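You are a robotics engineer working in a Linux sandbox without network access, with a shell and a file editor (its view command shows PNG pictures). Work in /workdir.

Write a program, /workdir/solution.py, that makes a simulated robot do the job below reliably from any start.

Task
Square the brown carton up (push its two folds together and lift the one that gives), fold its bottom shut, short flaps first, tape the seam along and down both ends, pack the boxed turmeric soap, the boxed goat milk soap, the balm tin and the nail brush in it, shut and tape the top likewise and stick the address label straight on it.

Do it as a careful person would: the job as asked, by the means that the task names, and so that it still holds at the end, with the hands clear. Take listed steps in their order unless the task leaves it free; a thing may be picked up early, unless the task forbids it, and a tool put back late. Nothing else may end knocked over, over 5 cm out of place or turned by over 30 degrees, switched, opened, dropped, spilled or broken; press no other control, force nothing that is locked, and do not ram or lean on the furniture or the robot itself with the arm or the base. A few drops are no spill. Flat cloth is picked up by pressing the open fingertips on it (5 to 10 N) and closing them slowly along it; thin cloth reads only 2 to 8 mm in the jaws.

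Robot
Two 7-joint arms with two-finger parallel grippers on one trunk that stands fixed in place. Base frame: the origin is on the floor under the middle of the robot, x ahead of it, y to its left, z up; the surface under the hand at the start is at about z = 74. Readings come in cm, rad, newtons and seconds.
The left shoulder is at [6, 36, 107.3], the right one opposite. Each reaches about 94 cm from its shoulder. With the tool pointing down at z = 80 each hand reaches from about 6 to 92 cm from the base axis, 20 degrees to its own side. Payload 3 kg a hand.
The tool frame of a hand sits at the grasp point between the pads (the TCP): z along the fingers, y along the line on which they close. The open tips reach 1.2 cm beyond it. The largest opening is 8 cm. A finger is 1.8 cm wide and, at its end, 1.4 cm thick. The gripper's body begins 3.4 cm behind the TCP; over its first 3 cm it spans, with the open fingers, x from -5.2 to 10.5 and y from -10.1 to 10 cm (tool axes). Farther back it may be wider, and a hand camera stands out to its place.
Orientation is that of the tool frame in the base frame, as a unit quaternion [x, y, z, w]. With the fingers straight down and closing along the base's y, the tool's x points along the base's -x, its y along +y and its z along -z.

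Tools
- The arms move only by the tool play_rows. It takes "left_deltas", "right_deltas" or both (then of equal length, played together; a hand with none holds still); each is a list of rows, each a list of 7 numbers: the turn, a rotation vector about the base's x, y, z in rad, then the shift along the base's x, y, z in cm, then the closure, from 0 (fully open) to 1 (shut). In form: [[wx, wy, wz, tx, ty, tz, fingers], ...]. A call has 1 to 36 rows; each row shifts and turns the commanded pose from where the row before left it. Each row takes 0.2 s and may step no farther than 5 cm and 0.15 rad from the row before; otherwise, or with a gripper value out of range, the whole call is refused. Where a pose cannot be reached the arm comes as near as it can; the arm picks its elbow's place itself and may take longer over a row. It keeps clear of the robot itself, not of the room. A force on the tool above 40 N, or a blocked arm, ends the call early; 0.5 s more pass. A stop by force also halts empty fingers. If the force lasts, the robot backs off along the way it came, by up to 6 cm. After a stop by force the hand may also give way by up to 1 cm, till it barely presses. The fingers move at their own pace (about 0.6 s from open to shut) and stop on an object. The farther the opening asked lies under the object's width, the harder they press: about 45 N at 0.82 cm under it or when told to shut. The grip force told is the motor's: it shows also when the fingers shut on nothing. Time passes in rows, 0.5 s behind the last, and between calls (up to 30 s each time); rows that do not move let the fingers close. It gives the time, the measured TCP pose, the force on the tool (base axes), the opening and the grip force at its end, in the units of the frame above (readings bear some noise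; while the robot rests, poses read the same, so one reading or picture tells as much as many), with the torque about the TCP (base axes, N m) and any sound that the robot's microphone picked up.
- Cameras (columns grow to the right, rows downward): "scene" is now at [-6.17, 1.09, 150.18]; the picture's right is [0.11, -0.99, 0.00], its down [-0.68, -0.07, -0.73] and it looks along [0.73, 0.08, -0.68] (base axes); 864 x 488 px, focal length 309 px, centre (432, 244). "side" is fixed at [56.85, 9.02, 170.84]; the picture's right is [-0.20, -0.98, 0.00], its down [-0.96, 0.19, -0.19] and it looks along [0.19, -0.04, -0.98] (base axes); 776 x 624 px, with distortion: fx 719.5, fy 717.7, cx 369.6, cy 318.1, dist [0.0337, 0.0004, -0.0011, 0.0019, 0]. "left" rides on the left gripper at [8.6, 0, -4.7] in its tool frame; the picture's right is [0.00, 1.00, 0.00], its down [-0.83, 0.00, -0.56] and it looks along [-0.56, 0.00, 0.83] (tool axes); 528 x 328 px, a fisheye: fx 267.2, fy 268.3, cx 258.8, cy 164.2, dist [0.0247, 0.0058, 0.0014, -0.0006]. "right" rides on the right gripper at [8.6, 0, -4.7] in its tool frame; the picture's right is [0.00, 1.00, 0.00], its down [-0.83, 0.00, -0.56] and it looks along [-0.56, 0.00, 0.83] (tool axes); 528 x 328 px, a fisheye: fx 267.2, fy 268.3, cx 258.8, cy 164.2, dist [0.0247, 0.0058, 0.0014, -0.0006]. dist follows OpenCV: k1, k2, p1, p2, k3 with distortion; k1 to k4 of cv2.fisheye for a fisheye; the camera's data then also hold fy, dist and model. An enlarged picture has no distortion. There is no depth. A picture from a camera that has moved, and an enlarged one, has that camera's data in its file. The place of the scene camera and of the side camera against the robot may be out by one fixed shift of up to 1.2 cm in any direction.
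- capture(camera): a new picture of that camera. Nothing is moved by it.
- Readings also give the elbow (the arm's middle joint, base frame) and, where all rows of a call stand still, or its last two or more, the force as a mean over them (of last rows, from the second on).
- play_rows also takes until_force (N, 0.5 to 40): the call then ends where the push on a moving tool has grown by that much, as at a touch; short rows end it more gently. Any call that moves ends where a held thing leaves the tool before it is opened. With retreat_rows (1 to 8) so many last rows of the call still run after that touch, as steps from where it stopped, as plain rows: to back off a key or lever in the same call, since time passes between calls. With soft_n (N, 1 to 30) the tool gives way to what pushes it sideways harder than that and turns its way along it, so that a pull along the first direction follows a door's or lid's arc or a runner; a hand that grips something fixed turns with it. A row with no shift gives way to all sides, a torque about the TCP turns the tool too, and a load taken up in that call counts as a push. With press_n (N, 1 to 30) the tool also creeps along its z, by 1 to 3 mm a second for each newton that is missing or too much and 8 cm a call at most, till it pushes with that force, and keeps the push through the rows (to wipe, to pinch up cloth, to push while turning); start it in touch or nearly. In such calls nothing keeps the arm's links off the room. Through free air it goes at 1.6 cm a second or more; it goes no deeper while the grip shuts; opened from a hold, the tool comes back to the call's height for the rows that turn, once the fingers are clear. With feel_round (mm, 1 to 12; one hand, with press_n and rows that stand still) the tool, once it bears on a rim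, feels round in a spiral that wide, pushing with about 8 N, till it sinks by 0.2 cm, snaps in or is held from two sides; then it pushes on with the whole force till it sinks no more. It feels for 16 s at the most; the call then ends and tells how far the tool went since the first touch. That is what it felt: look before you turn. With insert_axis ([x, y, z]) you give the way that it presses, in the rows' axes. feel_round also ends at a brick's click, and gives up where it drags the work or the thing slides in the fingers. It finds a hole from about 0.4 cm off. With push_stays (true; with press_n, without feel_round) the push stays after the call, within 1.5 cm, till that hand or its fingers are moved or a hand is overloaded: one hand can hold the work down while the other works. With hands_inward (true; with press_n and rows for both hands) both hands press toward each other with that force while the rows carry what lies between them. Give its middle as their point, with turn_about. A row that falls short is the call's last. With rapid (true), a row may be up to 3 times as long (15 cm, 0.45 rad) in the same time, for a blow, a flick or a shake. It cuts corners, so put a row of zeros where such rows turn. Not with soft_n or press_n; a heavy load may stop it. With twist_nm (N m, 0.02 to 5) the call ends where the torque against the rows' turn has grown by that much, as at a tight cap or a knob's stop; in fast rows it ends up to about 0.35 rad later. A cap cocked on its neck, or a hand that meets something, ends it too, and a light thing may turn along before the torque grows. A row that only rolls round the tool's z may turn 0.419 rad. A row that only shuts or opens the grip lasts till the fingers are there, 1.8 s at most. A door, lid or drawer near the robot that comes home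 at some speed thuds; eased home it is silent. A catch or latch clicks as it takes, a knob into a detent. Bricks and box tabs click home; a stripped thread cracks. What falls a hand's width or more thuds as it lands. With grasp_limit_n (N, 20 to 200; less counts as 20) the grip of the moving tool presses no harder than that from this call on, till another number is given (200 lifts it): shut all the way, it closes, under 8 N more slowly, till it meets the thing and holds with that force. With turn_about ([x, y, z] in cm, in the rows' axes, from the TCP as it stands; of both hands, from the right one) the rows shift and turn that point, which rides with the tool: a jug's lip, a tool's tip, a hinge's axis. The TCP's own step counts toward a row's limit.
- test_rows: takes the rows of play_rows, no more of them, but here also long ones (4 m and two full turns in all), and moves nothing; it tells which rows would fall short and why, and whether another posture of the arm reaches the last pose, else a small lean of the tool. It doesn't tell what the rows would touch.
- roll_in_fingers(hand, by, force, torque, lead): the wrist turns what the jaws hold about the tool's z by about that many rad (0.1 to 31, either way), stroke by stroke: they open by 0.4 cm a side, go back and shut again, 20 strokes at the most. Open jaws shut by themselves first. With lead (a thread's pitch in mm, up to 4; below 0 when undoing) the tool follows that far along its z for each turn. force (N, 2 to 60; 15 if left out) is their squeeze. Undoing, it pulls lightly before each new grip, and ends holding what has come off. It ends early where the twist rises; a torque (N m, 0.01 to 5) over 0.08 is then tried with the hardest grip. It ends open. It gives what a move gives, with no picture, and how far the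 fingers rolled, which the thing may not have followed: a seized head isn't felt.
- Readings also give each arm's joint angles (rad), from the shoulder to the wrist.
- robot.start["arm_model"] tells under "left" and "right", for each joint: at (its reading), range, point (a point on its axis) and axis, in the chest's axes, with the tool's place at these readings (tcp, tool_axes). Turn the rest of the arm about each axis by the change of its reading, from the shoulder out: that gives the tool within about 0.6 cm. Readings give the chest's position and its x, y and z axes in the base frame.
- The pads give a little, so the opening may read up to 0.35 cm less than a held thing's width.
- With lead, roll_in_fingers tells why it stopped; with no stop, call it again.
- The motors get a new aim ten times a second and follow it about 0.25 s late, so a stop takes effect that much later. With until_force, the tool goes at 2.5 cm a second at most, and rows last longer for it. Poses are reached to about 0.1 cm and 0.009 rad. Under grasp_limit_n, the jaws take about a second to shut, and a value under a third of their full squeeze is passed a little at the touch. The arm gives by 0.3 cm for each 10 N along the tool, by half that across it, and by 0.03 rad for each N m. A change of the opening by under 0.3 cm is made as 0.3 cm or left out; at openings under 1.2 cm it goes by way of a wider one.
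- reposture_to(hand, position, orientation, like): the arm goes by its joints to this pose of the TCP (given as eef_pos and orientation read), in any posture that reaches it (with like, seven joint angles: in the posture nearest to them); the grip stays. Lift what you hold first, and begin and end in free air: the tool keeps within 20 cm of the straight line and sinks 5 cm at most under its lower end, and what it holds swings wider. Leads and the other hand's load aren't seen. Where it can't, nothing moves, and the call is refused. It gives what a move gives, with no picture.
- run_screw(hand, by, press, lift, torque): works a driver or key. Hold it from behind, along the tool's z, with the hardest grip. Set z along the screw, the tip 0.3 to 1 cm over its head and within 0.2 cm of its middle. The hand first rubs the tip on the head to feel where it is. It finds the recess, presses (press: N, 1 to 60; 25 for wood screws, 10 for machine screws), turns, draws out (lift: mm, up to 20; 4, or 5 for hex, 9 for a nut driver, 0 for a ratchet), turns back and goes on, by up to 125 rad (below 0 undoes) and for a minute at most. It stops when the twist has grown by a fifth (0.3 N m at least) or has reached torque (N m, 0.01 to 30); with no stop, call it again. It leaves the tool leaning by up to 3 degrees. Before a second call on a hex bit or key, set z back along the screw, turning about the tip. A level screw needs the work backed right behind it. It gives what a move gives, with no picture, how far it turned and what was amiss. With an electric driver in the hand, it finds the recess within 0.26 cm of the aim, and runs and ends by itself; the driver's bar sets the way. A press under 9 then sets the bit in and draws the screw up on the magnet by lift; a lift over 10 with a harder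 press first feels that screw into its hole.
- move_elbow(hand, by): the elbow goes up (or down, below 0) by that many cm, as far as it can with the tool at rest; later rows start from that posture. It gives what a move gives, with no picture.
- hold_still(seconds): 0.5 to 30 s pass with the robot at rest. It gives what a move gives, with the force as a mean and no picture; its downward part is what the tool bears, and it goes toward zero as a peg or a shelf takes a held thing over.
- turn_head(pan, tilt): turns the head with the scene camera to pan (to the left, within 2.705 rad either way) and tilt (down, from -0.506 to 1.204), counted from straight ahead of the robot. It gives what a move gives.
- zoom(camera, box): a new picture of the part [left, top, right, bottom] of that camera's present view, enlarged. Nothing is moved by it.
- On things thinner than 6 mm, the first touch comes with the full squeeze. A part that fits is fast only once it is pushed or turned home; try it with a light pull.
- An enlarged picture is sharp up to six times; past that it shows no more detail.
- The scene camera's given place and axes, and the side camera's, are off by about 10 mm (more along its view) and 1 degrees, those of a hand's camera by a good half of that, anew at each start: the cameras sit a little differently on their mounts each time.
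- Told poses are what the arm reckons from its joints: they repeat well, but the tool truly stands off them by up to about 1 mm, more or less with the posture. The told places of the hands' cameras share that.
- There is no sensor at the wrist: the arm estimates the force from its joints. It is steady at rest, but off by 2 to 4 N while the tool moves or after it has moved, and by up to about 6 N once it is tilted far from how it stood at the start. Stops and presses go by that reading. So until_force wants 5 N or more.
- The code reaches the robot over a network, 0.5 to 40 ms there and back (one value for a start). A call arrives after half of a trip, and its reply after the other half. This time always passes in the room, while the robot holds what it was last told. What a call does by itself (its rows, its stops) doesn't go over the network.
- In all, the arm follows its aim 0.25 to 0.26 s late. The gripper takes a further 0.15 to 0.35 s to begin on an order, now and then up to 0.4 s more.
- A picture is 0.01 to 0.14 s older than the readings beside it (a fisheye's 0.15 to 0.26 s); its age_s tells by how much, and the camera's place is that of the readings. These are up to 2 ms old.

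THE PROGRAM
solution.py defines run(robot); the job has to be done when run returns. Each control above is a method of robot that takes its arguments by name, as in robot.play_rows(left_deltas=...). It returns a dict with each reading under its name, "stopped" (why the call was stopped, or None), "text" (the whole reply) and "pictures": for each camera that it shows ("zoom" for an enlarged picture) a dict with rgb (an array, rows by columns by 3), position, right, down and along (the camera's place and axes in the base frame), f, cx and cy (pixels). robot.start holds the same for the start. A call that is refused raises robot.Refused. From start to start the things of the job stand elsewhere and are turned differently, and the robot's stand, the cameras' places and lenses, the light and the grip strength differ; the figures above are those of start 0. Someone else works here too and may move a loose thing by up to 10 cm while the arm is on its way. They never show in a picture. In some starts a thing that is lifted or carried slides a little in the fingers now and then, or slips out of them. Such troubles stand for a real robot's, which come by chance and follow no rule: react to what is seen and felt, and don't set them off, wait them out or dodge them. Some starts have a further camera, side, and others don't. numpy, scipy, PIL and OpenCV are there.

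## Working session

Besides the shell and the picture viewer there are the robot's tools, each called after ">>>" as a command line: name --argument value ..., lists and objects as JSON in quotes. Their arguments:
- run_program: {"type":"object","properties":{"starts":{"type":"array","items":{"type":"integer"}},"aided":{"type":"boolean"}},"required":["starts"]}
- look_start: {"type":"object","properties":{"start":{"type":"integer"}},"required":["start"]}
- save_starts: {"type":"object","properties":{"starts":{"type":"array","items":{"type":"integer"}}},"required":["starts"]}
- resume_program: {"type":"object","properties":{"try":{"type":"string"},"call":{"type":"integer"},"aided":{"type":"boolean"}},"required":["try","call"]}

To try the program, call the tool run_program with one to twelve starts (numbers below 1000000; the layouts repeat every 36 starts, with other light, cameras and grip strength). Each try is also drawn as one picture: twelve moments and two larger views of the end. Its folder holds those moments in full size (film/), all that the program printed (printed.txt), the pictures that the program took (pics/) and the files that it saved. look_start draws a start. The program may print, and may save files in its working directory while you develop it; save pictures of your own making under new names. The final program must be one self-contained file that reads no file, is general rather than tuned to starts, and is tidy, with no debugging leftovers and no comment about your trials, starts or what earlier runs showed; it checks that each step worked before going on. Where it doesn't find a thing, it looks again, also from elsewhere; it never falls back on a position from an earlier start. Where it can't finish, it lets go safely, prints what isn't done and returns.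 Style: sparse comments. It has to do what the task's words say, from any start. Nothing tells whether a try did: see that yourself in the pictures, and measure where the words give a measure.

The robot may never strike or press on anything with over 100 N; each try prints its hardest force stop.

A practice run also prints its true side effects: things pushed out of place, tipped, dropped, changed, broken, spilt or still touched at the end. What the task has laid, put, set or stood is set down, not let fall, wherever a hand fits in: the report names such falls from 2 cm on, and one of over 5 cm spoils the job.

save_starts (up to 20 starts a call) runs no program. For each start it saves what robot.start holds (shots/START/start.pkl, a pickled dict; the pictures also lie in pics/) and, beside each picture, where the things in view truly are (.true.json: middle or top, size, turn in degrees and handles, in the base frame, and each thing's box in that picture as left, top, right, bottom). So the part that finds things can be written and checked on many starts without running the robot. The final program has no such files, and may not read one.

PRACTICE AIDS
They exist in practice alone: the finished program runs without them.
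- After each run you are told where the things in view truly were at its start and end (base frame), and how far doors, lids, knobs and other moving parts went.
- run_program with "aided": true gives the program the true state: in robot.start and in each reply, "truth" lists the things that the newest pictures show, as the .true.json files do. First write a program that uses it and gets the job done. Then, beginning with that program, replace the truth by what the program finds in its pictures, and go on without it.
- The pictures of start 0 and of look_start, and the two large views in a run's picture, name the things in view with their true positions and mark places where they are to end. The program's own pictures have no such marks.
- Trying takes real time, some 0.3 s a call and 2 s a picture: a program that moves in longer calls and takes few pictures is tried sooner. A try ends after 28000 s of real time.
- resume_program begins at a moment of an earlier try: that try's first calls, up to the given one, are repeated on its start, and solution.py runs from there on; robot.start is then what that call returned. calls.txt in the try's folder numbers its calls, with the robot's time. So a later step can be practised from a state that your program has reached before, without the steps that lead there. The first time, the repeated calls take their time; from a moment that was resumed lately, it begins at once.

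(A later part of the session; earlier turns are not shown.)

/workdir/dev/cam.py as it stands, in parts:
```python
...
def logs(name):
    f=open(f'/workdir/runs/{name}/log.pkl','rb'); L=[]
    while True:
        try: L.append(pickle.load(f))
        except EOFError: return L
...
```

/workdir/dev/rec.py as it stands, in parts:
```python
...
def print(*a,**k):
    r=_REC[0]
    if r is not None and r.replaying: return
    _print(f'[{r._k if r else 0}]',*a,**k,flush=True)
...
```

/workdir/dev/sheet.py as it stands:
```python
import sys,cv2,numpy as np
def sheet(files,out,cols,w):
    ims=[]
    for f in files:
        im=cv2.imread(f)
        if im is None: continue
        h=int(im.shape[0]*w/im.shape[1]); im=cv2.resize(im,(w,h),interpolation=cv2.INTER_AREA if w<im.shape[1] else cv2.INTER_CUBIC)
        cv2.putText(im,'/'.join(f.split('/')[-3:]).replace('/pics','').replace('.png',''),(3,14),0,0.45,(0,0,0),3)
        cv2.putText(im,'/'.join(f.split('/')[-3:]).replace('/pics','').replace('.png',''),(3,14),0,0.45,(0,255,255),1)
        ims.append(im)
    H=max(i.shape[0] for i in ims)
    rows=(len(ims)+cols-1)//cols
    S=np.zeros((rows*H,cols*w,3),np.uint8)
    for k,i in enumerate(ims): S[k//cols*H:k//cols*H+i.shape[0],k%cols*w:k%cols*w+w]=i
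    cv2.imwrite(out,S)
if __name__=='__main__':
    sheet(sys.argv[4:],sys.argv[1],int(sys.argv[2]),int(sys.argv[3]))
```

>>> run_program --starts '[8,21]' --aided true

```text
start 8: the program ran to its end; ended at 224 s after 128 calls; force stops 0; side effects: none; picture: runs/062_start8/film.png
truly, at the start (base frame, cm): brown carton middle [71.9, 2.9, 74.2], turned -82.0 degrees; boxed turmeric soap middle [62.2, 24.1, 75.8], turned -96.0 degrees; brown carton inside top [67.7, 2.3, 81.9], turned -82.0 degrees; boxed goat milk soap middle [63.9, 35.9, 75.8], turned -91.0 degrees; balm tin middle [72.0, 22.1, 75.8], turned -98.0 degrees; nail brush middle [74.2, 33.9, 75.9], turned -104.0 degrees; address label middle [86.3, 23.6, 81.5], turned -95.0 degrees; brown carton back bottom flap middle [65.6, -13.2, 75.1], turned to 0.0 degrees (shut 90.0, open 0.0); brown carton back wall middle [74.1, -11.9, 75.1], turned to 178.0 degrees (shut 90.0, open 0.0); brown carton front bottom flap middle [63.4, 1.6, 74.2], turned to 0.0 degrees (shut 90.0, open 0.0); red tape gun middle [74.0, -33.4, 77.4], turned 5.0 degrees; brown carton left bottom flap middle [63.2, 5.2, 74.8], turned to 0.0 degrees (shut 90.0, open 0.0); tape mat middle [74.7, -32.8, 74.2], turned -95.0 degrees; brown carton back top flap middle [82.6, -10.7, 75.1], turned to 0.0 degrees (shut 90.0, open 0.0); brown carton left wall middle [71.4, 6.4, 74.8], turned to 2.0 degrees (shut 90.0, open 0.0); brown carton front top flap middle [80.4, 4.2, 74.2], turned to 0.0 degrees (shut 90.0, open 0.0)
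truly, at the end (base frame, cm): brown carton middle [68.9, 3.0, 86.4], turned 163.0 degrees; boxed turmeric soap middle [62.2, 24.1, 75.8], turned -96.0 degrees; brown carton inside top [66.7, -4.4, 90.6], turned 163.0 degrees; boxed goat milk soap middle [63.9, 35.9, 75.8], turned -91.0 degrees; balm tin middle [72.0, 22.1, 75.8], turned -98.0 degrees; nail brush middle [74.2, 33.9, 75.9], turned -104.0 degrees; address label middle [86.3, 23.6, 81.5], turned -95.0 degrees; brown carton back bottom flap middle [65.2, -8.9, 93.6], turned to 51.2 degrees (shut 90.0, open 0.0); brown carton front bottom flap middle [68.0, 0.1, 93.6], turned to 50.7 degrees (shut 90.0, open 0.0); brown carton right bottom flap middle [59.5, -2.3, 90.7], turned to 92.3 degrees (shut 90.0, open 0.0); brown carton left bottom flap middle [73.7, -6.5, 90.5], turned to 94.5 degrees (shut 90.0, open 0.0); brown carton back wall middle [64.4, -11.7, 86.4], turned to 90.4 degrees (shut 90.0, open 0.0); brown carton left wall middle [77.3, -7.6, 86.4], turned to 89.6 degrees (shut 90.0, open 0.0); brown carton right wall middle [55.9, -1.2, 86.4], turned to 89.6 degrees (shut 90.0, open 0.0); brown carton back top flap middle [64.4, -11.7, 77.8], turned to 0.5 degrees (shut 90.0, open 0.0); brown carton front top flap middle [68.8, 2.9, 77.8], turned to 1.3 degrees (shut 90.0, open 0.0)
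truly, parts that move: brown carton back bottom flap turns from 90 (shut) to 0 (open) degrees: 0 at the start, -1.9 to 90.4 on the way, 51.2 at the end; brown carton back wall turns from 90 (shut) to 0 (open) degrees: 178 at the start, 45.8 to 178 on the way, 90.4 at the end; brown carton front bottom flap turns from 90 (shut) to 0 (open) degrees: 0 at the start, 0 to 89.8 on the way, 50.7 at the end; brown carton left bottom flap turns from 90 (shut) to 0 (open) degrees: 0 at the start, 0 to 160.7 on the way, 94.5 at the end; brown carton back top flap turns from 90 (shut) to 0 (open) degrees: 0 at the start, 0 to 0.9 on the way, 0.5 at the end; brown carton left wall turns from 90 (shut) to 0 (open) degrees: 2 at the start, 2 to 134.2 on the way, 89.6 at the end; brown carton front top flap turns from 90 (shut) to 0 (open) degrees: 0 at the start, 0 to 1.3 on the way, 1.3 at the end; brown carton left top flap turns from 90 (shut) to 0 (open) degrees: 0 at the start, 0 to 0.1 on the way, 0.1 at the end

start 21: the program ran to its end; ended at 194 s after 111 calls; force stops 0; side effects: none; picture: runs/062_start21/film.png
truly, at the start (base frame, cm): brown carton middle [69.4, 2.1, 74.2], turned -90.0 degrees; boxed turmeric soap middle [63.3, 23.2, 75.8], turned -83.0 degrees; brown carton inside top [65.2, 2.1, 81.8], turned -90.0 degrees; boxed goat milk soap middle [62.3, 35.2, 75.8], turned -78.0 degrees; balm tin middle [73.3, 23.6, 75.8], turned -85.0 degrees; nail brush middle [72.7, 35.6, 75.9], turned -91.0 degrees; address label middle [87.8, 22.9, 81.5], turned -95.0 degrees; brown carton back wall middle [69.3, -12.9, 75.1], turned to 178.0 degrees (shut 90.0, open 0.0); brown carton back bottom flap middle [60.7, -12.8, 75.1],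 turned to 0.0 degrees (shut 90.0, open 0.0); brown carton back top flap middle [78.0, -12.9, 75.1], turned to 0.0 degrees (shut 90.0, open 0.0); goods mat middle [67.9, 29.7, 74.2], turned -85.0 degrees; brown carton front bottom flap middle [60.8, 2.1, 74.2], turned to 0.0 degrees (shut 90.0, open 0.0); red tape gun middle [72.5, -40.5, 77.4], turned 17.0 degrees; brown carton front top flap middle [78.0, 2.1, 74.2], turned to 0.0 degrees (shut 90.0, open 0.0); brown carton left wall middle [69.4, 5.6, 74.8], turned to 2.0 degrees (shut 90.0, open 0.0); brown carton left bottom flap middle [61.2, 5.6, 74.8], turned to 0.0 degrees (shut 90.0, open 0.0)
truly, at the end (base frame, cm): brown carton middle [68.1, 3.0, 86.4], turned 163.0 degrees; boxed turmeric soap middle [63.3, 23.2, 75.8], turned -83.0 degrees; brown carton inside top [65.9, -4.3, 90.6], turned 163.0 degrees; boxed goat milk soap middle [62.3, 35.2, 75.8], turned -78.0 degrees; balm tin middle [73.3, 23.6, 75.8], turned -85.0 degrees; nail brush middle [72.7, 35.6, 75.9], turned -91.0 degrees; address label middle [87.8, 22.9, 81.5], turned -95.0 degrees; brown carton front bottom flap middle [67.3, 0.2, 93.7], turned to 50.2 degrees (shut 90.0, open 0.0); brown carton back bottom flap middle [64.3, -8.8, 93.6], turned to 50.8 degrees (shut 90.0, open 0.0); brown carton back wall middle [63.4, -11.6, 86.4], turned to 90.9 degrees (shut 90.0, open 0.0); brown carton right bottom flap middle [58.7, -2.2, 90.6], turned to 92.9 degrees (shut 90.0, open 0.0); brown carton left bottom flap middle [72.8, -6.4, 90.6], turned to 93.5 degrees (shut 90.0, open 0.0); brown carton right wall middle [55.1, -1.0, 86.4], turned to 89.1 degrees (shut 90.0, open 0.0); brown carton left wall middle [76.5, -7.6, 86.4],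 turned to 89.1 degrees (shut 90.0, open 0.0); brown carton back top flap middle [63.4, -11.5, 77.8], turned to 1.1 degrees (shut 90.0, open 0.0); brown carton front top flap middle [68.1, 3.0, 77.8], turned to 0.6 degrees (shut 90.0, open 0.0)
truly, parts that move: brown carton back wall turns from 90 (shut) to 0 (open) degrees: 178 at the start, 46.2 to 178 on the way, 90.9 at the end; brown carton back bottom flap turns from 90 (shut) to 0 (open) degrees: 0 at the start, -1.9 to 89.8 on the way, 50.8 at the end; brown carton back top flap turns from 90 (shut) to 0 (open) degrees: 0 at the start, -0.2 to 1.5 on the way, 1.1 at the end; brown carton front bottom flap turns from 90 (shut) to 0 (open) degrees: 0 at the start, -0.1 to 89 on the way, 50.2 at the end; brown carton front top flap turns from 90 (shut) to 0 (open) degrees: 0 at the start, 0 to 2.4 on the way, 0.6 at the end; brown carton left wall turns from 90 (shut) to 0 (open) degrees: 2 at the start, 2 to 133.8 on the way, 89.1 at the end; brown carton left bottom flap turns from 90 (shut) to 0 (open) degrees: 0 at the start, 0 to 159.2 on the way, 93.5 at the end; brown carton left top flap turns from 90 (shut) to 0 (open) degrees: 0 at the start, 0 to 0 on the way, -0 at the end
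```

```bash
cd /workdir; for s in 8 21; do grep -E "SEE|DONE|>>" runs/062_start$s/dbg.txt | cut -c1-230; echo; done
```

```text
[11]   go survey:603 t14.0 l [69.66 17.06 92.71] F[1 1 1] w8.01 r [ 76.65 -20.94  92.91] F[ 2 -1 -1] w8.01 >> right hand out of reach, approached as far as the arm can: row 12 (row 12: the arm is stretched; short by 0.5 cm and 0.0
[30] DONE survey 31.2
[34] SEE find_lying:579 lying [71.97  2.82  8.24  2.58] 0.93 | TRUE mid [73.  -4.5 74.6] front [71.9, 2.9, 74.2] yaw -82.0 tilt 0 th 2.0 kB0 kT0 fB0 fT0 lB0 lT0 rB0
[46] SEE find_lying:579 lying [62.38  3.58  0.26  2.63] 0.93 | TRUE mid [62.35 -3.9  74.65] front [62.3, 3.6, 74.2] yaw -90.0 tilt 0 th 2.0 kB-0 kT0 fB0 fT0 lB0 lT0
[59] SEE find_lying:579 lying [62.32  3.41  0.02  2.59] 0.98 | TRUE mid [62.3  -4.   74.65] front [62.3, 3.5, 74.2] yaw -90.0 tilt 0 th 2.0 kB0 kT0 fB0 fT0 lB0 lT0
[63] SEE find_lying:579 lying [62.34  3.42 -0.    2.66] 0.94 | TRUE mid [62.3  -4.   74.65] front [62.3, 3.5, 74.2] yaw -90.0 tilt 0 th 2.0 kB0 kT0 fB0 fT0 lB0 lT0
[76] SEE find_lying:579 lying [62.29  3.19  0.   20.97] 0.94 | TRUE in [58.0, 3.3, 81.8] yaw -90.0 th 20.4 kB0 kT0 fB0 fT0 lB0 lT0 rB0 rT-0
[76] DONE open_folds 104.6
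[87] SEE view_end:710 lying [62.35  0.16  0.43 90.27] 0.98 | TRUE in [58.1, 0.2, 81.8] yaw -90.0 th 90.2 kB0 kT0 fB0 fT0 lB0 lT0 rB0 rT-0
[87] DONE square 140.9
[99] SEE find_box:589 standing [ 65.96  -4.29 -17.46  92.85   0.02   0.04   0.55   0.6 ] 0.96 | TRUE mid [65.95 -4.3  86.4 ] front [68.6, 2.9, 86.4] yaw 162.0 tilt 90 th 87.2 kB-0 kT0 fB0 fT0 lB0 rB0
[99] DONE stand_up 163.2
[111] SEE find_box:589 standing [ 66.49  -4.43 -17.25  91.7   37.54  38.01   0.4    0.23] 0.89 | TRUE mid [66.45 -4.45 86.4 ] front [68.9, 2.8, 86.4] yaw 163.0 tilt 90 th 88.4 kB-0 kT1 fB0 fT1 lB35 rB35
[112]   go fold_short_flaps:784 t188.9 l [ 61.93   2.05 104.4 ] F[0 0 2] w7.98 r [ 71.33 -10.38 104.78] F[ 0 -1 -1] w8.01 >> left hand out of reach, approached as far as the arm can: row 3 (row 3: the arm would meet the other arm;
[120] SEE find_box:589 standing [ 66.64  -4.46 -16.54  90.59  78.31  77.4    0.35  -0.15] 0.93 | TRUE mid [66.6 -4.5 86.4] front [68.8, 2.9, 86.4] yaw 163.0 tilt 90 th 89.6 kB-0 kT1 fB0 fT1 lB95 lT0 rB92
[120] DONE fold_short_flaps 206.0
[128] SEE find_box:589 standing [ 66.64  -4.39 -16.59  90.62  76.06  75.84  50.79  51.6 ] 0.86 | TRUE mid [66.65 -4.35 86.4 ] front [68.9, 3.0, 86.4] yaw 163.0 tilt 90 th 89.6 kB51 kT0 fB51 fT1 lB94 lT0 rB92
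[128] DONE fold_long_flaps 223.5

[30] DONE survey 29.6
[34] SEE find_lying:579 lying [69.42  2.07 -0.09  2.8 ] 0.89 | TRUE mid [69.35 -5.4  74.6 ] front [69.4, 2.1, 74.2] yaw -90.0 tilt 0 th 2.0 kB0 kT0 fB0 fT0 lB0 lT0 rB-0 rT-0
[46] SEE find_lying:579 lying [62.37  2.86  0.57  2.83] 0.92 | TRUE mid [62.45 -4.6  74.65] front [62.4, 2.9, 74.2] yaw -90.0 tilt 0 th 2.0 kB0 kT0 fB0 fT0 lB0 lT0
[59] SEE find_lying:579 lying [62.29  2.54  0.87 20.91] 0.94 | TRUE mid [62.4  -4.4  76.95] front [62.3, 2.6, 74.2] yaw -89.0 tilt 0 th 20.1 kB0 kT0 fB0 fT0 lB0 lT0 rB-0 rT-0
[59] DONE open_folds 71.6
[70] SEE view_end:710 lying [62.12 -0.39  1.14 90.18] 0.98 | TRUE mid [62.1  -0.35 81.85] front [62.1, -0.4, 74.2] yaw -89.0 tilt 0 th 90.0 kB0 kT0 fB0 lB0 lT0 rB0 rT-0
[70] DONE square 107.6
[82] SEE find_box:589 standing [ 65.73  -4.05 -17.86  92.71  -0.15  -0.33  -0.14   1.37] 0.88 | TRUE mid [65.65 -4.1  86.4 ] front [68.4, 3.1, 86.4] yaw 162.0 tilt 90 th 87.0 kB-0 kT-0 fB0 fT0 lB0 rB0
[82] DONE stand_up 129.9
[94] SEE find_box:589 standing [ 65.9   -4.12 -17.89  92.29  34.83  35.05   0.91   0.68] 0.88 | TRUE mid [65.85 -4.15 86.4 ] front [68.5, 3.1, 86.4] yaw 162.0 tilt 90 th 87.5 kB-0 kT0 fB0 fT2 lB36 rB35
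[95]   go fold_short_flaps:784 t156.5 l [ 62.28   2.62 104.7 ] F[ 1 -1 -2] w7.96 r [ 70.69 -10.56 104.67] F[ 2  0 -2] w8.01 >> left hand out of reach, approached as far as the arm can: row 3 (row 3: the arm would meet the other ar
[103] SEE find_box:589 standing [ 65.88  -4.2  -17.38  90.67  82.63  79.13   0.45   0.63] 0.92 | TRUE mid [65.85 -4.25 86.4 ] front [68.2, 3.1, 86.4] yaw 163.0 tilt 90 th 89.0 kB-0 kT1 fB-0 fT1 lB94 lT-0 rB93
[103] DONE fold_short_flaps 175.0
[104]   go fold_long_flaps:799 t177.2 l [ 69.27  12.08 103.04] F[ 1  2 -5] w4.76 r [ 59.31 -19.46 102.97] F[ 0 -3  1] w4.78 >> the left forearm leant on something, up to 32 N stopped in row 8 (left hand): the arm was blocked; the 
[105]   go fold_long_flaps:801 t184.9 l [64.98  0.33 92.98] F[ 0 -2  4] w4.76 r [62.75 -7.59 92.91] F[-1 -3  6] w4.78 >> the left forearm leant on something, up to 13 N
[107]   go fold_long_flaps:803 t191.9 l [ 67.53   8.42 100.81] F[-1  1 -4] w4.76 r [ 60.12 -16.09 100.74] F[-1 -2  0] w4.78 >> the left forearm leant on something, up to 28 N
[108]   go find_box:589 t192.7 l [ 67.37   8.41 100.84] F[ 0  1 -3] w0.53 r [ 60.08 -16.1  100.79] F[-2 -3  0] w0.02 >> the left forearm leant on something, up to 31 N stopped in row 2 (left hand): the arm was blocked (forearm on 
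[111] SEE find_box:589 standing [ 65.82  -4.24 -17.31  90.61  82.63  78.72  49.01  50.1 ] 0.91 | TRUE mid [65.8 -4.3 86.4] front [68.1, 3.0, 86.4] yaw 163.0 tilt 90 th 89.1 kB51 kT1 fB50 fT1 lB94 rB93 rT-0
[111] DONE fold_long_flaps 193.7
```

```bash
cd /workdir; python3 - <<'EOF'
import sys; sys.path.insert(0,'dev'); import cam, numpy as np
np.set_printoptions(precision=2,suppress=True,linewidth=170)
for s,rng in ((21,range(102,109)),(8,range(119,126))):
    L=cam.logs(f'062_start{s}')
    for i in rng:
        n,kw,r=L[i]
        if n=='play_rows': print(s,i,r['left_elbow'],r['left_eef_pos'],np.array(r['left_joint angles']),r['right_elbow'])
    print([ (i,r['left_elbow']) for i,(n,kw,r) in enumerate(L[1:],1) if 'left_elbow' in r and r['left_elbow'][1]>50])
print([l for l in cam.logs('062_start21')[104][2]['text'].split('\n') if 'leant' in l or 'stopped' in l])
EOF
cat dev/kin.py | head -60; python3 dev/sheet.py dev/s.png 3 520 shots/{21,8,0,26,3,13}/pics/*scene.png 2>/dev/null || ls shots/21 shots/21/*
```

```text
21 104 [32.99, 51.41, 117.29] [69.27, 12.08, 103.04] [-0.78  1.22  1.47  1.59 -0.46  1.18 -1.32] [13.9, -34.7, 139.01]
21 105 [36.01, 48.1, 111.7] [64.98, 0.33, 92.98] [-0.64  1.38  1.35  1.71 -0.51  0.84 -1.28] [24.2, -31.19, 134.0]
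21 107 [33.5, 51.8, 115.0] [67.53, 8.42, 100.81] [-0.78  1.29  1.46  1.68 -0.43  1.05 -1.32] [16.5, -34.09, 138.21]
21 108 [33.49, 51.7, 115.3] [67.37, 8.41, 100.84] [-0.78  1.29  1.45  1.68 -0.43  1.05 -1.32] [16.38, -34.11, 138.22]
[(104, [32.99, 51.41, 117.29]), (107, [33.5, 51.8, 115.0]), (108, [33.49, 51.7, 115.3]), (109, [33.5, 51.59, 115.29])]
8 121 [32.89, 43.3, 124.43] [67.71, 6.1, 96.93] [-0.52  0.86  0.99  1.67  0.27  0.94 -1.75] [20.5, -33.6, 136.51]
8 122 [34.62, 40.69, 122.32] [65.93, 0.01, 92.88] [-0.4   0.93  0.97  1.69  0.26  0.8  -1.74] [24.92, -31.69, 133.59]
8 124 [31.71, 44.09, 125.78] [68.5, 8.54, 100.81] [-0.57  0.82  1.02  1.64  0.28  1.02 -1.74] [17.3, -34.32, 137.89]
8 125 [29.51, 30.81, 129.41] [69.21, 3.85, 107.47] [ 0.01  0.61  0.66  1.31 -0.37  1.34 -1.2 ] [20.61, -31.18, 136.09]
[]
['the left forearm leant on something, up to 32 N', 'stopped in row 8 (left hand): the arm was blocked; the commanded pose is now the measured one']
import numpy as np, pickle
from scipy.spatial.transform import Rotation as Rot
def rv2m(v):
    t=np.sqrt(v@v)
    if t<1e-12: return np.eye(3)
    k=v/t; K=np.array([[0,-k[2],k[1]],[k[2],0,-k[0]],[-k[1],k[0],0]])
    return np.eye(3)+np.sin(t)*K+(1-np.cos(t))*K@K
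def m2rv(R):
    v=np.array([R[2,1]-R[1,2],R[0,2]-R[2,0],R[1,0]-R[0,1]])/2; s=np.sqrt(v@v); c=(np.trace(R)-1)/2
    if s<1e-6: return v if c>0 else Rot.from_matrix(R).as_rotvec()
    return v/s*np.arctan2(s,c)
class Arm:
    def __init__(s,m,chest=(0,0,107.3)):
        s.at=np.array(m['at']); s.lim=np.array(m['range']); s.pt=np.array(m['point'])+chest
        s.ax=np.array(m['axis']); s.ax/=np.linalg.norm(s.ax,axis=1)[:,None]
        s.tcp=np.array(m['tcp'])+chest; s.R0=Rot.from_matrix(np.array(m['tool_axes']).T).as_matrix()
    def fk(s,q):
        R=np.eye(3); t=np.zeros(3); P=np.zeros((7,3)); Ax=np.zeros((7,3))
        for i in range(7):
            P[i]=R@s.pt[i]+t; Ax[i]=R@s.ax[i]
            Q=rv2m(s.ax[i]*(q[i]-s.at[i])); t=R@(s.pt[i]-Q@s.pt[i])+t; R=R@Q
        return R@s.tcp+t,R@s.R0,P,Ax
    def ik(s,p,R,q,n=60,null=0.0,pref=None):
        q=np.array(q,float); mid=s.lim.mean(1); half=(s.lim[:,1]-s.lim[:,0])/2
        for it in range(n):
            t,Q,P,Ax=s.fk(q)
            e=np.r_[(p-t)/30,m2rv(R@Q.T)]
            J=np.vstack([np.cross(Ax,t-P).T/30,Ax.T])
            en=np.linalg.norm(e)
            if en<3e-4 and (null==0 or it>n*0.6): break
            Ji=J.T@np.linalg.inv(J@J.T+(1e-3+0.02*min(en,1)**2)*np.eye(6))
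            dq=Ji@e
            if null and it<n*0.6:
                u=(q-mid)/half; g=-u**5*2 if pref is None else pref-q
                dq+=null*(g-Ji@(J@g))
            dq*=min(1,0.4/max(np.abs(dq).max(),1e-9))
            q=np.clip(q+dq,s.lim[:,0],s.lim[:,1])
        t,Q,P,Ax=s.fk(q)
        return q,np.linalg.norm(p-t)+30*np.linalg.norm(m2rv(R@Q.T))
    def margin(s,q):
        m=np.minimum(q-s.lim[:,0],s.lim[:,1]-q); m[3]=min(q[3]-0.467,s.lim[3,1]-q[3]); return m
def arms(st=None):
    if st is None: st=pickle.load(open('/workdir/shots/0/start.pkl','rb'))
    return {h:Arm(st['arm_model'][h]) for h in ('left','right')}
def follow(arm,q,poses,null=0.15,step=6):
    """walks poses [(p,R)], gives list of (q,err)"""
    out=[]; p0,R0=arm.fk(q)[:2]
    for p,R in [x[:2] for x in poses]:
        rv=m2rv(R@R0.T); n=int(max(np.linalg.norm(p-p0)/step,np.linalg.norm(rv)/0.25))+1; worst=0; mm=9
        for k in range(1,n+1):
            q,e=arm.ik(p0+(p-p0)*k/n,rv2m(rv*k/n)@R0,q,n=20,null=null); worst=max(worst,e); mm=min(mm,arm.margin(q).min())
        out.append((q,worst,mm)); p0,R0=p,R
    return out
def report(arm,q,poses,tag=''):
    o=follow(arm,q,poses)
    for i,(q,e,m) in enumerate(o):
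        P=arm.fk(q)[2]; print(tag,i,q.round(2),'err %.1f marg %.2f'%(e,m),'elb',P[3].round(0),'wr',P[5].round(0))
    return o[-1][0]
```

View /workdir/dev/s.png

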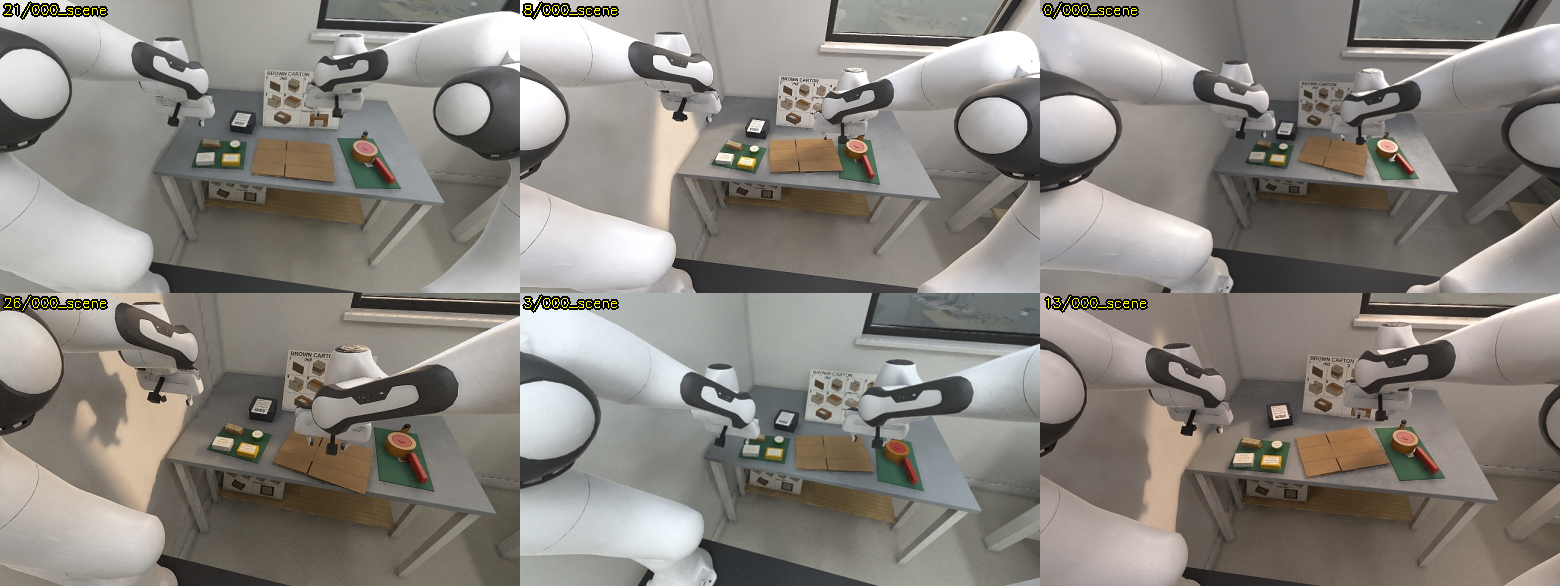

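```bash
cd /workdir; python3 - <<'EOF'
import sys; sys.path.insert(0,'dev'); import cam, numpy as np
np.set_printoptions(precision=1,suppress=True,linewidth=170)
for s in (21,8):
    L=cam.logs(f'062_start{s}'); last=None
    print(s,' '.join(f"{i}:{r['left_elbow'][1]:.0f}/{r['left_elbow'][2]:.0f}" for i,(n,kw,r) in enumerate(L[1:],1) if n=='play_rows' and 'left_deltas' in kw))
EOF
sed -n '/^\[47\]/,/^\[56\]/p;/^\[64\]/,/^\[69\]/p' runs/062_start8/dbg.txt | cut -c1-150; sed -n '/^\[47\]/,/^\[52\]/p' runs/062_start21/dbg.txt | cut -c1-150; grep -A3 "^\[112\]" runs/062_start8/dbg.txt | cut -c1-420
```

```text
21 1:35/139 7:32/135 11:31/123 15:38/135 19:35/137 23:37/136 27:35/128 31:30/130 35:31/124 39:30/120 40:30/119 41:31/124 42:32/127 43:32/135 47:36/125 48:36/125 49:36/125 50:36/125 54:37/127 55:37/134 56:33/136 61:34/140 68:33/137 71:34/140 78:34/140 79:31/131 83:35/136 87:35/137 91:31/130 95:32/135 96:31/137 97:29/133 99:31/138 100:36/126 104:51/117 105:48/112 107:52/115 108:52/115
8 1:35/139 7:33/134 11:31/124 15:39/135 19:35/136 23:37/136 27:35/128 31:31/131 35:31/123 39:30/119 40:30/118 41:32/124 42:32/128 43:32/135 47:37/125 48:37/125 49:36/125 50:37/125 54:37/126 55:38/134 56:33/136 60:33/135 64:38/125 65:38/125 66:38/124 67:38/124 71:39/126 72:39/133 73:34/136 78:33/140 85:34/137 88:33/140 95:33/140 96:32/130 100:37/136 104:37/136 108:32/130 112:33/135 113:32/137 114:30/133 116:32/137 117:31/129 121:43/124 122:41/122 124:44/126 125:31/129
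[47]   go open_folds:661 t52.6 l [62.48 16.57 75.33] F[-1  1  4] w4.81 r [ 62.41 -24.1   75.89] F[ 2 -1 -1] w4.84
[48]   go open_folds:662 t53.6 l [62.49 16.22 75.34] F[1 1 1] w4.81 r [ 62.42 -24.05  75.86] F[ 1 -1 -2] w4.84
[49]   go open_folds:663 t56.5 l [62.6  15.5  75.34] F[-2 18  4] w4.81 r [ 62.47 -23.32  77.36] F[  1 -18   1] w4.84
[50]   go open_folds:664 t57.4 l [62.48 15.72 75.32] F[0 5 2] w4.81 r [ 62.42 -23.1   77.74] F[ 2 -7 -1] w4.84
[51]   go open_folds:665 t60.1 r [ 62.47 -17.7   87.51] F[-1  0 -1] w4.84
[53]   go open_folds:667 t69.4 r [ 62.42 -24.74  80.34] F[2 0 0] w4.84
[54]   go open_folds:668 t70.5 l [62.44 16.39 77.3 ] F[0 1 1] w4.81 r [ 62.41 -25.71  83.85] F[ 1  0 -3] w4.84
[55]   go open_folds:669 t72.0 l [62.44 16.35 91.89] F[0 0 1] w4.81 r [ 62.49 -25.72  91.92] F[ 1  0 -2] w4.84
[56]   go find_lying:579 t73.7 l [ 60.29  14.48 102.82] F[0 0 1] w0.0 r [ 60.15 -13.26 102.77] F[ 0  0 -1] w0.0
[64]   go open_folds:661 t81.9 l [62.48 16.38 75.34] F[0 0 3] w4.84 r [ 62.22 -24.16  75.83] F[ 1 -1  0] w4.84
[65]   go open_folds:662 t82.8 l [62.44 16.18 75.31] F[-2  3  5] w4.84 r [ 62.23 -24.08  75.83] F[ 2 -1 -1] w4.84
[66]   go open_folds:663 t85.9 l [62.59 15.36 75.34] F[-2 27  7] w4.84 r [ 62.42 -23.4   77.31] F[  1 -27   1] w4.81
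[67]   go open_folds:664 t87.0 l [62.49 15.5  75.31] F[0 6 5] w4.84 r [ 62.24 -23.31  77.72] F[ 0 -9 -1] w4.84
[68]   go open_folds:665 t89.8 r [ 62.23 -17.86  87.48] F[ 0 -2  0] w4.84
[70]   go open_folds:667 t99.0 r [ 62.2  -24.79  80.33] F[ 1  0 -2] w4.84
[71]   go open_folds:668 t100.1 l [62.42 16.22 77.27] F[1 2 2] w4.84 r [ 62.26 -25.84  83.8 ] F[ 0  0 -2] w4.84
[72]   go open_folds:669 t101.6 l [62.44 16.2  91.9 ] F[1 2 0] w4.84 r [ 62.23 -25.76  91.84] F[ 2  0 -2] w4.84
[73]   go find_lying:579 t103.6 l [ 60.24  14.29 102.78] F[1 1 2] w0.0 r [ 60.09 -13.26 102.79] F[ 1  1 -1] w0.0
[76] SEE find_lying:579 lying [62.29  3.19  0.   20.97] 0.94 | TRUE in [58.0, 3.3, 81.8] yaw -90.0 th 20.4 kB0 kT0 fB0 fT0 lB0 lT0 rB0 rT-0
[76] DONE open_folds 104.6
[78]   go square:690 t111.1 l [ 54.08  36.06 103.99] F[-1  1  2] w8.01 r [ 46.09 -11.62  75.63] F[-1  0 -1] w2.81
[79]   go square:691 t112.6 r [ 51.05 -11.66  75.6 ] F[-1  0  0] w2.81
[80]   go square:692 t113.7 r [ 51.06 -11.65  75.62] F[-1  1  1] w0.34
[81]   go square:697 t118.4 r [51.12 -5.18 77.37] F[ 0  1 -2] w0.34
[83]   go square:699 t135.0 r [ 51.12 -11.02  78.41] F[-1  1  0] w0.34
[84]   go square:702 t137.2 r [ 46.1  -11.06  78.34] F[-1 -1 -1] w3.22
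[85]   go view_end:710 t139.9 l [ 60.38  11.61 106.03] F[0 2 3] w0.0
[87] SEE view_end:710 lying [62.35  0.16  0.43 90.27] 0.98 | TRUE in [58.1, 0.2, 81.8] yaw -90.0 th 90.2 kB0 kT0 fB0 fT0 lB0 lT0 rB0 rT-0
[87] DONE square 140.9
[88]   go stand_up:720 t143.7 l [ 54.12  35.94 104.01] F[-1  2  4] w8.01 r [46.93  0.09 89.57] F[-2 -1  0] w4.03
[89]   go stand_up:721 t145.0 r [51.35  0.12 89.49] F[-2 -1 -2] w4.03
[90]   go stand_up:722 t146.1 r [51.34  0.12 89.51] F[-2 -1 -2] w0.34
[91]   go stand_up:729 t147.2 r [51.39  0.14 92.47] F[ 0  1 -2] w0.34
[92]   go stand_up:737 t154.3 r [ 63.21 -11.32 100.26] F[ 0 -1 -3] w0.34
[93]   go stand_up:738 t155.9 r [ 63.23 -11.34  97.46] F[ 1 -1 -1] w0.34
[94]   go stand_up:739 t158.0 r [ 63.24 -11.34  97.42] F[0 0 1] w4.03
[95]   go stand_up:740 t159.1 l [ 54.1   35.97 105.4 ] F[0 0 2] w8.01 r [ 63.26 -11.3  105.43] F[ 0 -1 -1] w4.03
[96]   go find_box:589 t162.2 l [ 68.34   4.35 107.38] F[0 1 1] w0.0 r [ 62.85 -12.32 107.42] F[1 2 0] w0.0
[99] SEE find_box:589 standing [ 65.96  -4.29 -17.46  92.85   0.02   0.04   0.55   0.6 ] 0.96 | TRUE mid [65.95 -4.3  86.4 ] front [68.6, 2.9, 86.4] y
[99] DONE stand_up 163.2
[100]   go fold_short_flaps:777 t165.2 l [ 65.01  19.1  107.39] F[0 0 2] w0.0 r [ 76.71  -7.59 101.07] F[ 1 -1 -1] w0.0
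[101]   go fold_short_flaps:778 t171.0 r [70.11 -5.5  94.93] F[-1  1  3] w0.0
[103]   go fold_short_flaps:780 t173.6 r [ 70.08  -5.51 103.39] F[ 1 -1 -1] w0.0
[104]   go fold_short_flaps:777 t175.5 l [ 64.9   19.06 107.44] F[0 3 2] w0.0 r [ 55.38  -0.83 101.08] F[ 0 -2  0] w0.0
[105]   go fold_short_flaps:778 t181.2 r [62.02 -2.91 94.94] F[2 0 2] w0.0
[107]   go fold_short_flaps:780 t183.8 r [ 62.01  -3.   103.38] F[ 1 -1 -2] w0.0
[108]   go find_box:589 t185.6 l [ 68.62   4.07 107.4 ] F[0 2 2] w0.0 r [ 63.3  -12.62 107.37] F[ 1  1 -2] w0.0
[111] SEE find_box:589 standing [ 66.49  -4.43 -17.25  91.7   37.54  38.01   0.4    0.23] 0.89 | TRUE mid [66.45 -4.45 86.4 ] front [68.9, 2.8, 86.4] 
[112]   go fold_short_flaps:784 t188.9 l [ 61.93   2.05 104.4 ] F[0 0 2] w7.98 r [ 71.33 -10.38 104.78] F[ 0 -1 -1] w8.01 >> left hand out of reach, a
[113]   go fold_short_flaps:785 t191.0 l [53.33 -0.3  98.32] F[-1  3  1] w7.98 r [79.61 -8.6  99.54] F[ 0 -1 -2] w8.01
[114]   go fold_short_flaps:787 t196.3 l [53.39 -0.4  87.18] F[3 1 6] w8.01 r [79.53 -8.51 88.31] F[-1  0  2] w8.01
[116]   go fold_short_flaps:789 t203.3 l [ 53.96  -0.53 100.84] F[0 1 2] w7.98 r [ 79.01  -8.35 102.07] F[ 0  0 -2] w8.01
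[117]   go find_box:589 t205.0 l [ 69.02   3.9  107.48] F[0 1 2] w0.0 r [ 63.99 -12.97 107.36] F[ 2  0 -2] w0.0
[120] SEE find_box:589 standing [ 66.64  -4.46 -16.54  90.59  78.31  77.4    0.35  -0.15] 0.93 | TRUE mid [66.6 -4.5 86.4] front [68.8, 2.9, 86.4] yaw
[120] DONE fold_short_flaps 206.0
[121]   go fold_long_flaps:799 t208.9 l [67.71  6.1  96.93] F[-1  1  1] w4.78 r [ 61.85 -13.89  96.85] F[ 1 -3 -1] w4.81
[122]   go fold_long_flaps:801 t213.4 l [65.93  0.01 92.88] F[0 1 8] w4.78 r [63.57 -7.9  92.82] F[ 2 -2  5] w4.81
[124]   go fold_long_flaps:803 t220.4 l [ 68.5    8.54 100.81] F[-1  1  0] w4.78 r [ 60.98 -16.35 100.66] F[ 1 -2 -2] w4.81
[125]   go find_box:589 t222.5 l [ 69.21   3.85 107.47] F[0 0 2] w0.0 r [ 64.15 -12.97 107.35] F[ 0  0 -1] w0.0
[128] SEE find_box:589 standing [ 66.64  -4.39 -16.59  90.62  76.06  75.84  50.79  51.6 ] 0.86 | TRUE mid [66.65 -4.35 86.4 ] front [68.9, 3.0, 86.4] 
[128] DONE fold_long_flaps 223.5
[47]   go open_folds:661 t49.4 l [62.22 15.76 75.37] F[ 0 -1  2] w4.83 r [ 62.81 -24.71  75.88] F[ 1 -1  2] w4.79
[48]   go open_folds:662 t50.5 l [62.14 15.46 75.36] F[0 3 3] w4.83 r [ 62.81 -24.63  75.85] F[ 1 -1  0] w4.79
[49]   go open_folds:663 t53.4 l [62.24 14.78 75.36] F[-2 22  4] w4.81 r [ 62.89 -24.06  77.45] F[  1 -21   0] w4.79
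[50]   go open_folds:664 t54.3 l [62.2  14.91 75.36] F[0 6 2] w4.81 r [ 62.85 -23.92  77.81] F[  1 -11  -2] w4.79
[51]   go open_folds:665 t57.0 r [ 62.77 -18.45  87.53] F[ 1 -4 -1] w4.79
[53]   go open_folds:667 t66.2 r [ 62.79 -25.32  80.33] F[1 0 0] w4.79
[54]   go open_folds:668 t67.3 l [62.13 15.52 77.27] F[-2  0 -1] w4.81 r [ 62.79 -26.31  83.75] F[1 0 0] w4.79
[55]   go open_folds:669 t68.8 l [62.09 15.54 91.97] F[ 1 -1 -3] w4.81 r [ 62.79 -26.31  91.85] F[ 1  0 -2] w4.79
[56]   go find_lying:579 t70.6 l [ 60.11  13.71 102.88] F[ 2 -1 -1] w0.0 r [ 60.34 -13.87 102.84] F[ 2 -2  0] w0.0
[59] SEE find_lying:579 lying [62.29  2.54  0.87 20.91] 0.94 | TRUE mid [62.4  -4.4  76.95] front [62.3, 2.6, 74.2] yaw -89.0 tilt 0 th 20.1 kB0 kT0 f
[59] DONE open_folds 71.6
[61]   go square:690 t78.2 l [ 54.04  35.96 103.95] F[ 3 -1  0] w8.01 r [ 46.28 -12.44  75.61] F[ 0 -4  2] w2.81
[62]   go square:691 t79.7 r [ 51.3  -12.36  75.64] F[ 0 -4  3] w2.81
[63]   go square:692 t80.8 r [ 51.29 -12.36  75.63] F[ 0 -3  5] w0.32
[64]   go square:697 t85.3 r [51.17 -5.93 77.36] F[ 0 -5  3] w0.32
[66]   go square:699 t102.0 r [ 51.18 -11.73  78.39] F[ 0 -2  2] w0.32
[67]   go square:702 t104.1 r [ 46.22 -11.84  78.35] F[ 1 -3  2] w3.23
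[68]   go view_end:710 t106.6 l [ 60.38  10.99 105.99] F[ 1 -2  0] w0.0
[70] SEE view_end:710 lying [62.12 -0.39  1.14 90.18] 0.98 | TRUE mid [62.1  -0.35 81.85] front [62.1, -0.4, 74.2] yaw -89.0 tilt 0 th 90.0 kB0 kT0 fB
[70] DONE square 107.6
[71]   go stand_up:720 t110.4 l [ 54.05  35.97 103.95] F[ 2 -1 -1] w8.01 r [46.58 -0.65 89.51] F[ 0 -3  1] w4.03
[72]   go stand_up:721 t111.7 r [51.03 -0.57 89.48] F[-2 -2  2] w4.03
[73]   go stand_up:722 t112.8 r [51.04 -0.57 89.52] F[-1 -3  3] w0.32
[74]   go stand_up:729 t113.9 r [51.03 -0.59 92.44] F[ 1 -3  0] w0.34
[75]   go stand_up:737 t121.0 r [ 63.   -11.32 100.27] F[ 2 -2  0] w0.34
[76]   go stand_up:738 t122.6 r [ 63.04 -11.31  97.61] F[ 0 -2  5] w0.32
[77]   go stand_up:739 t124.7 r [ 63.03 -11.32  97.61] F[ 1 -2  1] w4.05
[78]   go stand_up:740 t125.8 l [ 54.07  35.94 105.35] F[ 0  0 -1] w8.01 r [ 63.02 -11.32 105.35] F[ 2 -3 -2] w4.05
[79]   go find_box:589 t128.9 l [ 68.2    4.34 107.37] F[2 0 0] w0.0 r [ 62.66 -12.43 107.31] F[ 1 -1  0] w0.0
[82] SEE find_box:589 standing [ 65.73  -4.05 -17.86  92.71  -0.15  -0.33  -0.14   1.37] 0.88 | TRUE mid [65.65 -4.1  86.4 ] front [68.4, 3.1, 86.4] y
[82] DONE stand_up 129.9
[83]   go fold_short_flaps:777 t132.1 l [ 64.91  19.26 107.37] F[2 1 1] w0.0 r [ 76.26  -7.52 101.02] F[ 0  0 -1] w0.0
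[84]   go fold_short_flaps:778 t137.8 r [69.64 -5.32 94.89] F[ 2 -1  3] w0.0
[86]   go fold_short_flaps:780 t140.4 r [ 69.59  -5.38 103.36] F[ 1  0 -1] w0.0
[87]   go fold_short_flaps:777 t142.4 l [ 64.83  19.27 107.39] F[ 2 -1  1] w0.0 r [ 54.84  -0.65 101.05] F[ 0 -1  0] w0.0
[88]   go fold_short_flaps:778 t148.1 r [61.58 -2.81 94.95] F[ 1 -2  5] w0.0
[90]   go fold_short_flaps:780 t150.7 r [ 61.51  -2.81 103.37] F[ 1  0 -2] w0.0
[91]   go find_box:589 t153.2 l [ 68.45   4.32 107.33] F[ 1 -2 -2] w0.0 r [ 62.82 -12.45 107.37] F[2 0 1] w0.0
[94] SEE find_box:589 standing [ 65.9   -4.12 -17.89  92.29  34.83  35.05   0.91   0.68] 0.88 | TRUE mid [65.85 -4.15 86.4 ] front [68.5, 3.1, 86.4] y
[95]   go fold_short_flaps:784 t156.5 l [ 62.28   2.62 104.7 ] F[ 1 -1 -2] w7.96 r [ 70.69 -10.56 104.67] F[ 2  0 -2] w8.01 >> left hand out of reach,
[96]   go fold_short_flaps:785 t157.8 l [52.75  0.09 98.28] F[2 0 0] w7.96 r [78.89 -8.22 99.59] F[2 0 0] w8.01
[97]   go fold_short_flaps:787 t163.2 l [52.8   0.13 87.11] F[ 3 -2  0] w8.01 r [78.81 -8.21 88.34] F[-2  0  4] w8.01
[99]   go fold_short_flaps:789 t170.2 l [ 53.4   -0.03 100.82] F[ 1 -1  0] w7.96 r [ 78.36  -8.08 102.09] F[ 1  1 -2] w8.01
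[100]   go find_box:589 t174.0 l [ 68.58   4.24 107.4 ] F[ 1 -2 -3] w0.0 r [ 63.3  -12.31 107.38] F[ 0 -1 -2] w0.0
[103] SEE find_box:589 standing [ 65.88  -4.2  -17.38  90.67  82.63  79.13   0.45   0.63] 0.92 | TRUE mid [65.85 -4.25 86.4 ] front [68.2, 3.1, 86.4] 
[103] DONE fold_short_flaps 175.0
[104]   go fold_long_flaps:799 t177.2 l [ 69.27  12.08 103.04] F[ 1  2 -5] w4.76 r [ 59.31 -19.46 102.97] F[ 0 -3  1] w4.78 >> the left forearm leant 
[105]   go fold_long_flaps:801 t184.9 l [64.98  0.33 92.98] F[ 0 -2  4] w4.76 r [62.75 -7.59 92.91] F[-1 -3  6] w4.78 >> the left forearm leant on som
[107]   go fold_long_flaps:803 t191.9 l [ 67.53   8.42 100.81] F[-1  1 -4] w4.76 r [ 60.12 -16.09 100.74] F[-1 -2  0] w4.78 >> the left forearm leant 
[108]   go find_box:589 t192.7 l [ 67.37   8.41 100.84] F[ 0  1 -3] w0.53 r [ 60.08 -16.1  100.79] F[-2 -3  0] w0.02 >> the left forearm leant on some
[111] SEE find_box:589 standing [ 65.82  -4.24 -17.31  90.61  82.63  78.72  49.01  50.1 ] 0.91 | TRUE mid [65.8 -4.3 86.4] front [68.1, 3.0, 86.4] yaw
[111] DONE fold_long_flaps 193.7
[112]   go fold_short_flaps:784 t188.9 l [ 61.93   2.05 104.4 ] F[0 0 2] w7.98 r [ 71.33 -10.38 104.78] F[ 0 -1 -1] w8.01 >> left hand out of reach, approached as far as the arm can: row 3 (row 3: the arm would meet the other arm; short by 1.1 cm and 0.017 rad)
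[113]   go fold_short_flaps:785 t191.0 l [53.33 -0.3  98.32] F[-1  3  1] w7.98 r [79.61 -8.6  99.54] F[ 0 -1 -2] w8.01
[114]   go fold_short_flaps:787 t196.3 l [53.39 -0.4  87.18] F[3 1 6] w8.01 r [79.53 -8.51 88.31] F[-1  0  2] w8.01
[116]   go fold_short_flaps:789 t203.3 l [ 53.96  -0.53 100.84] F[0 1 2] w7.98 r [ 79.01  -8.35 102.07] F[ 0  0 -2] w8.01
```

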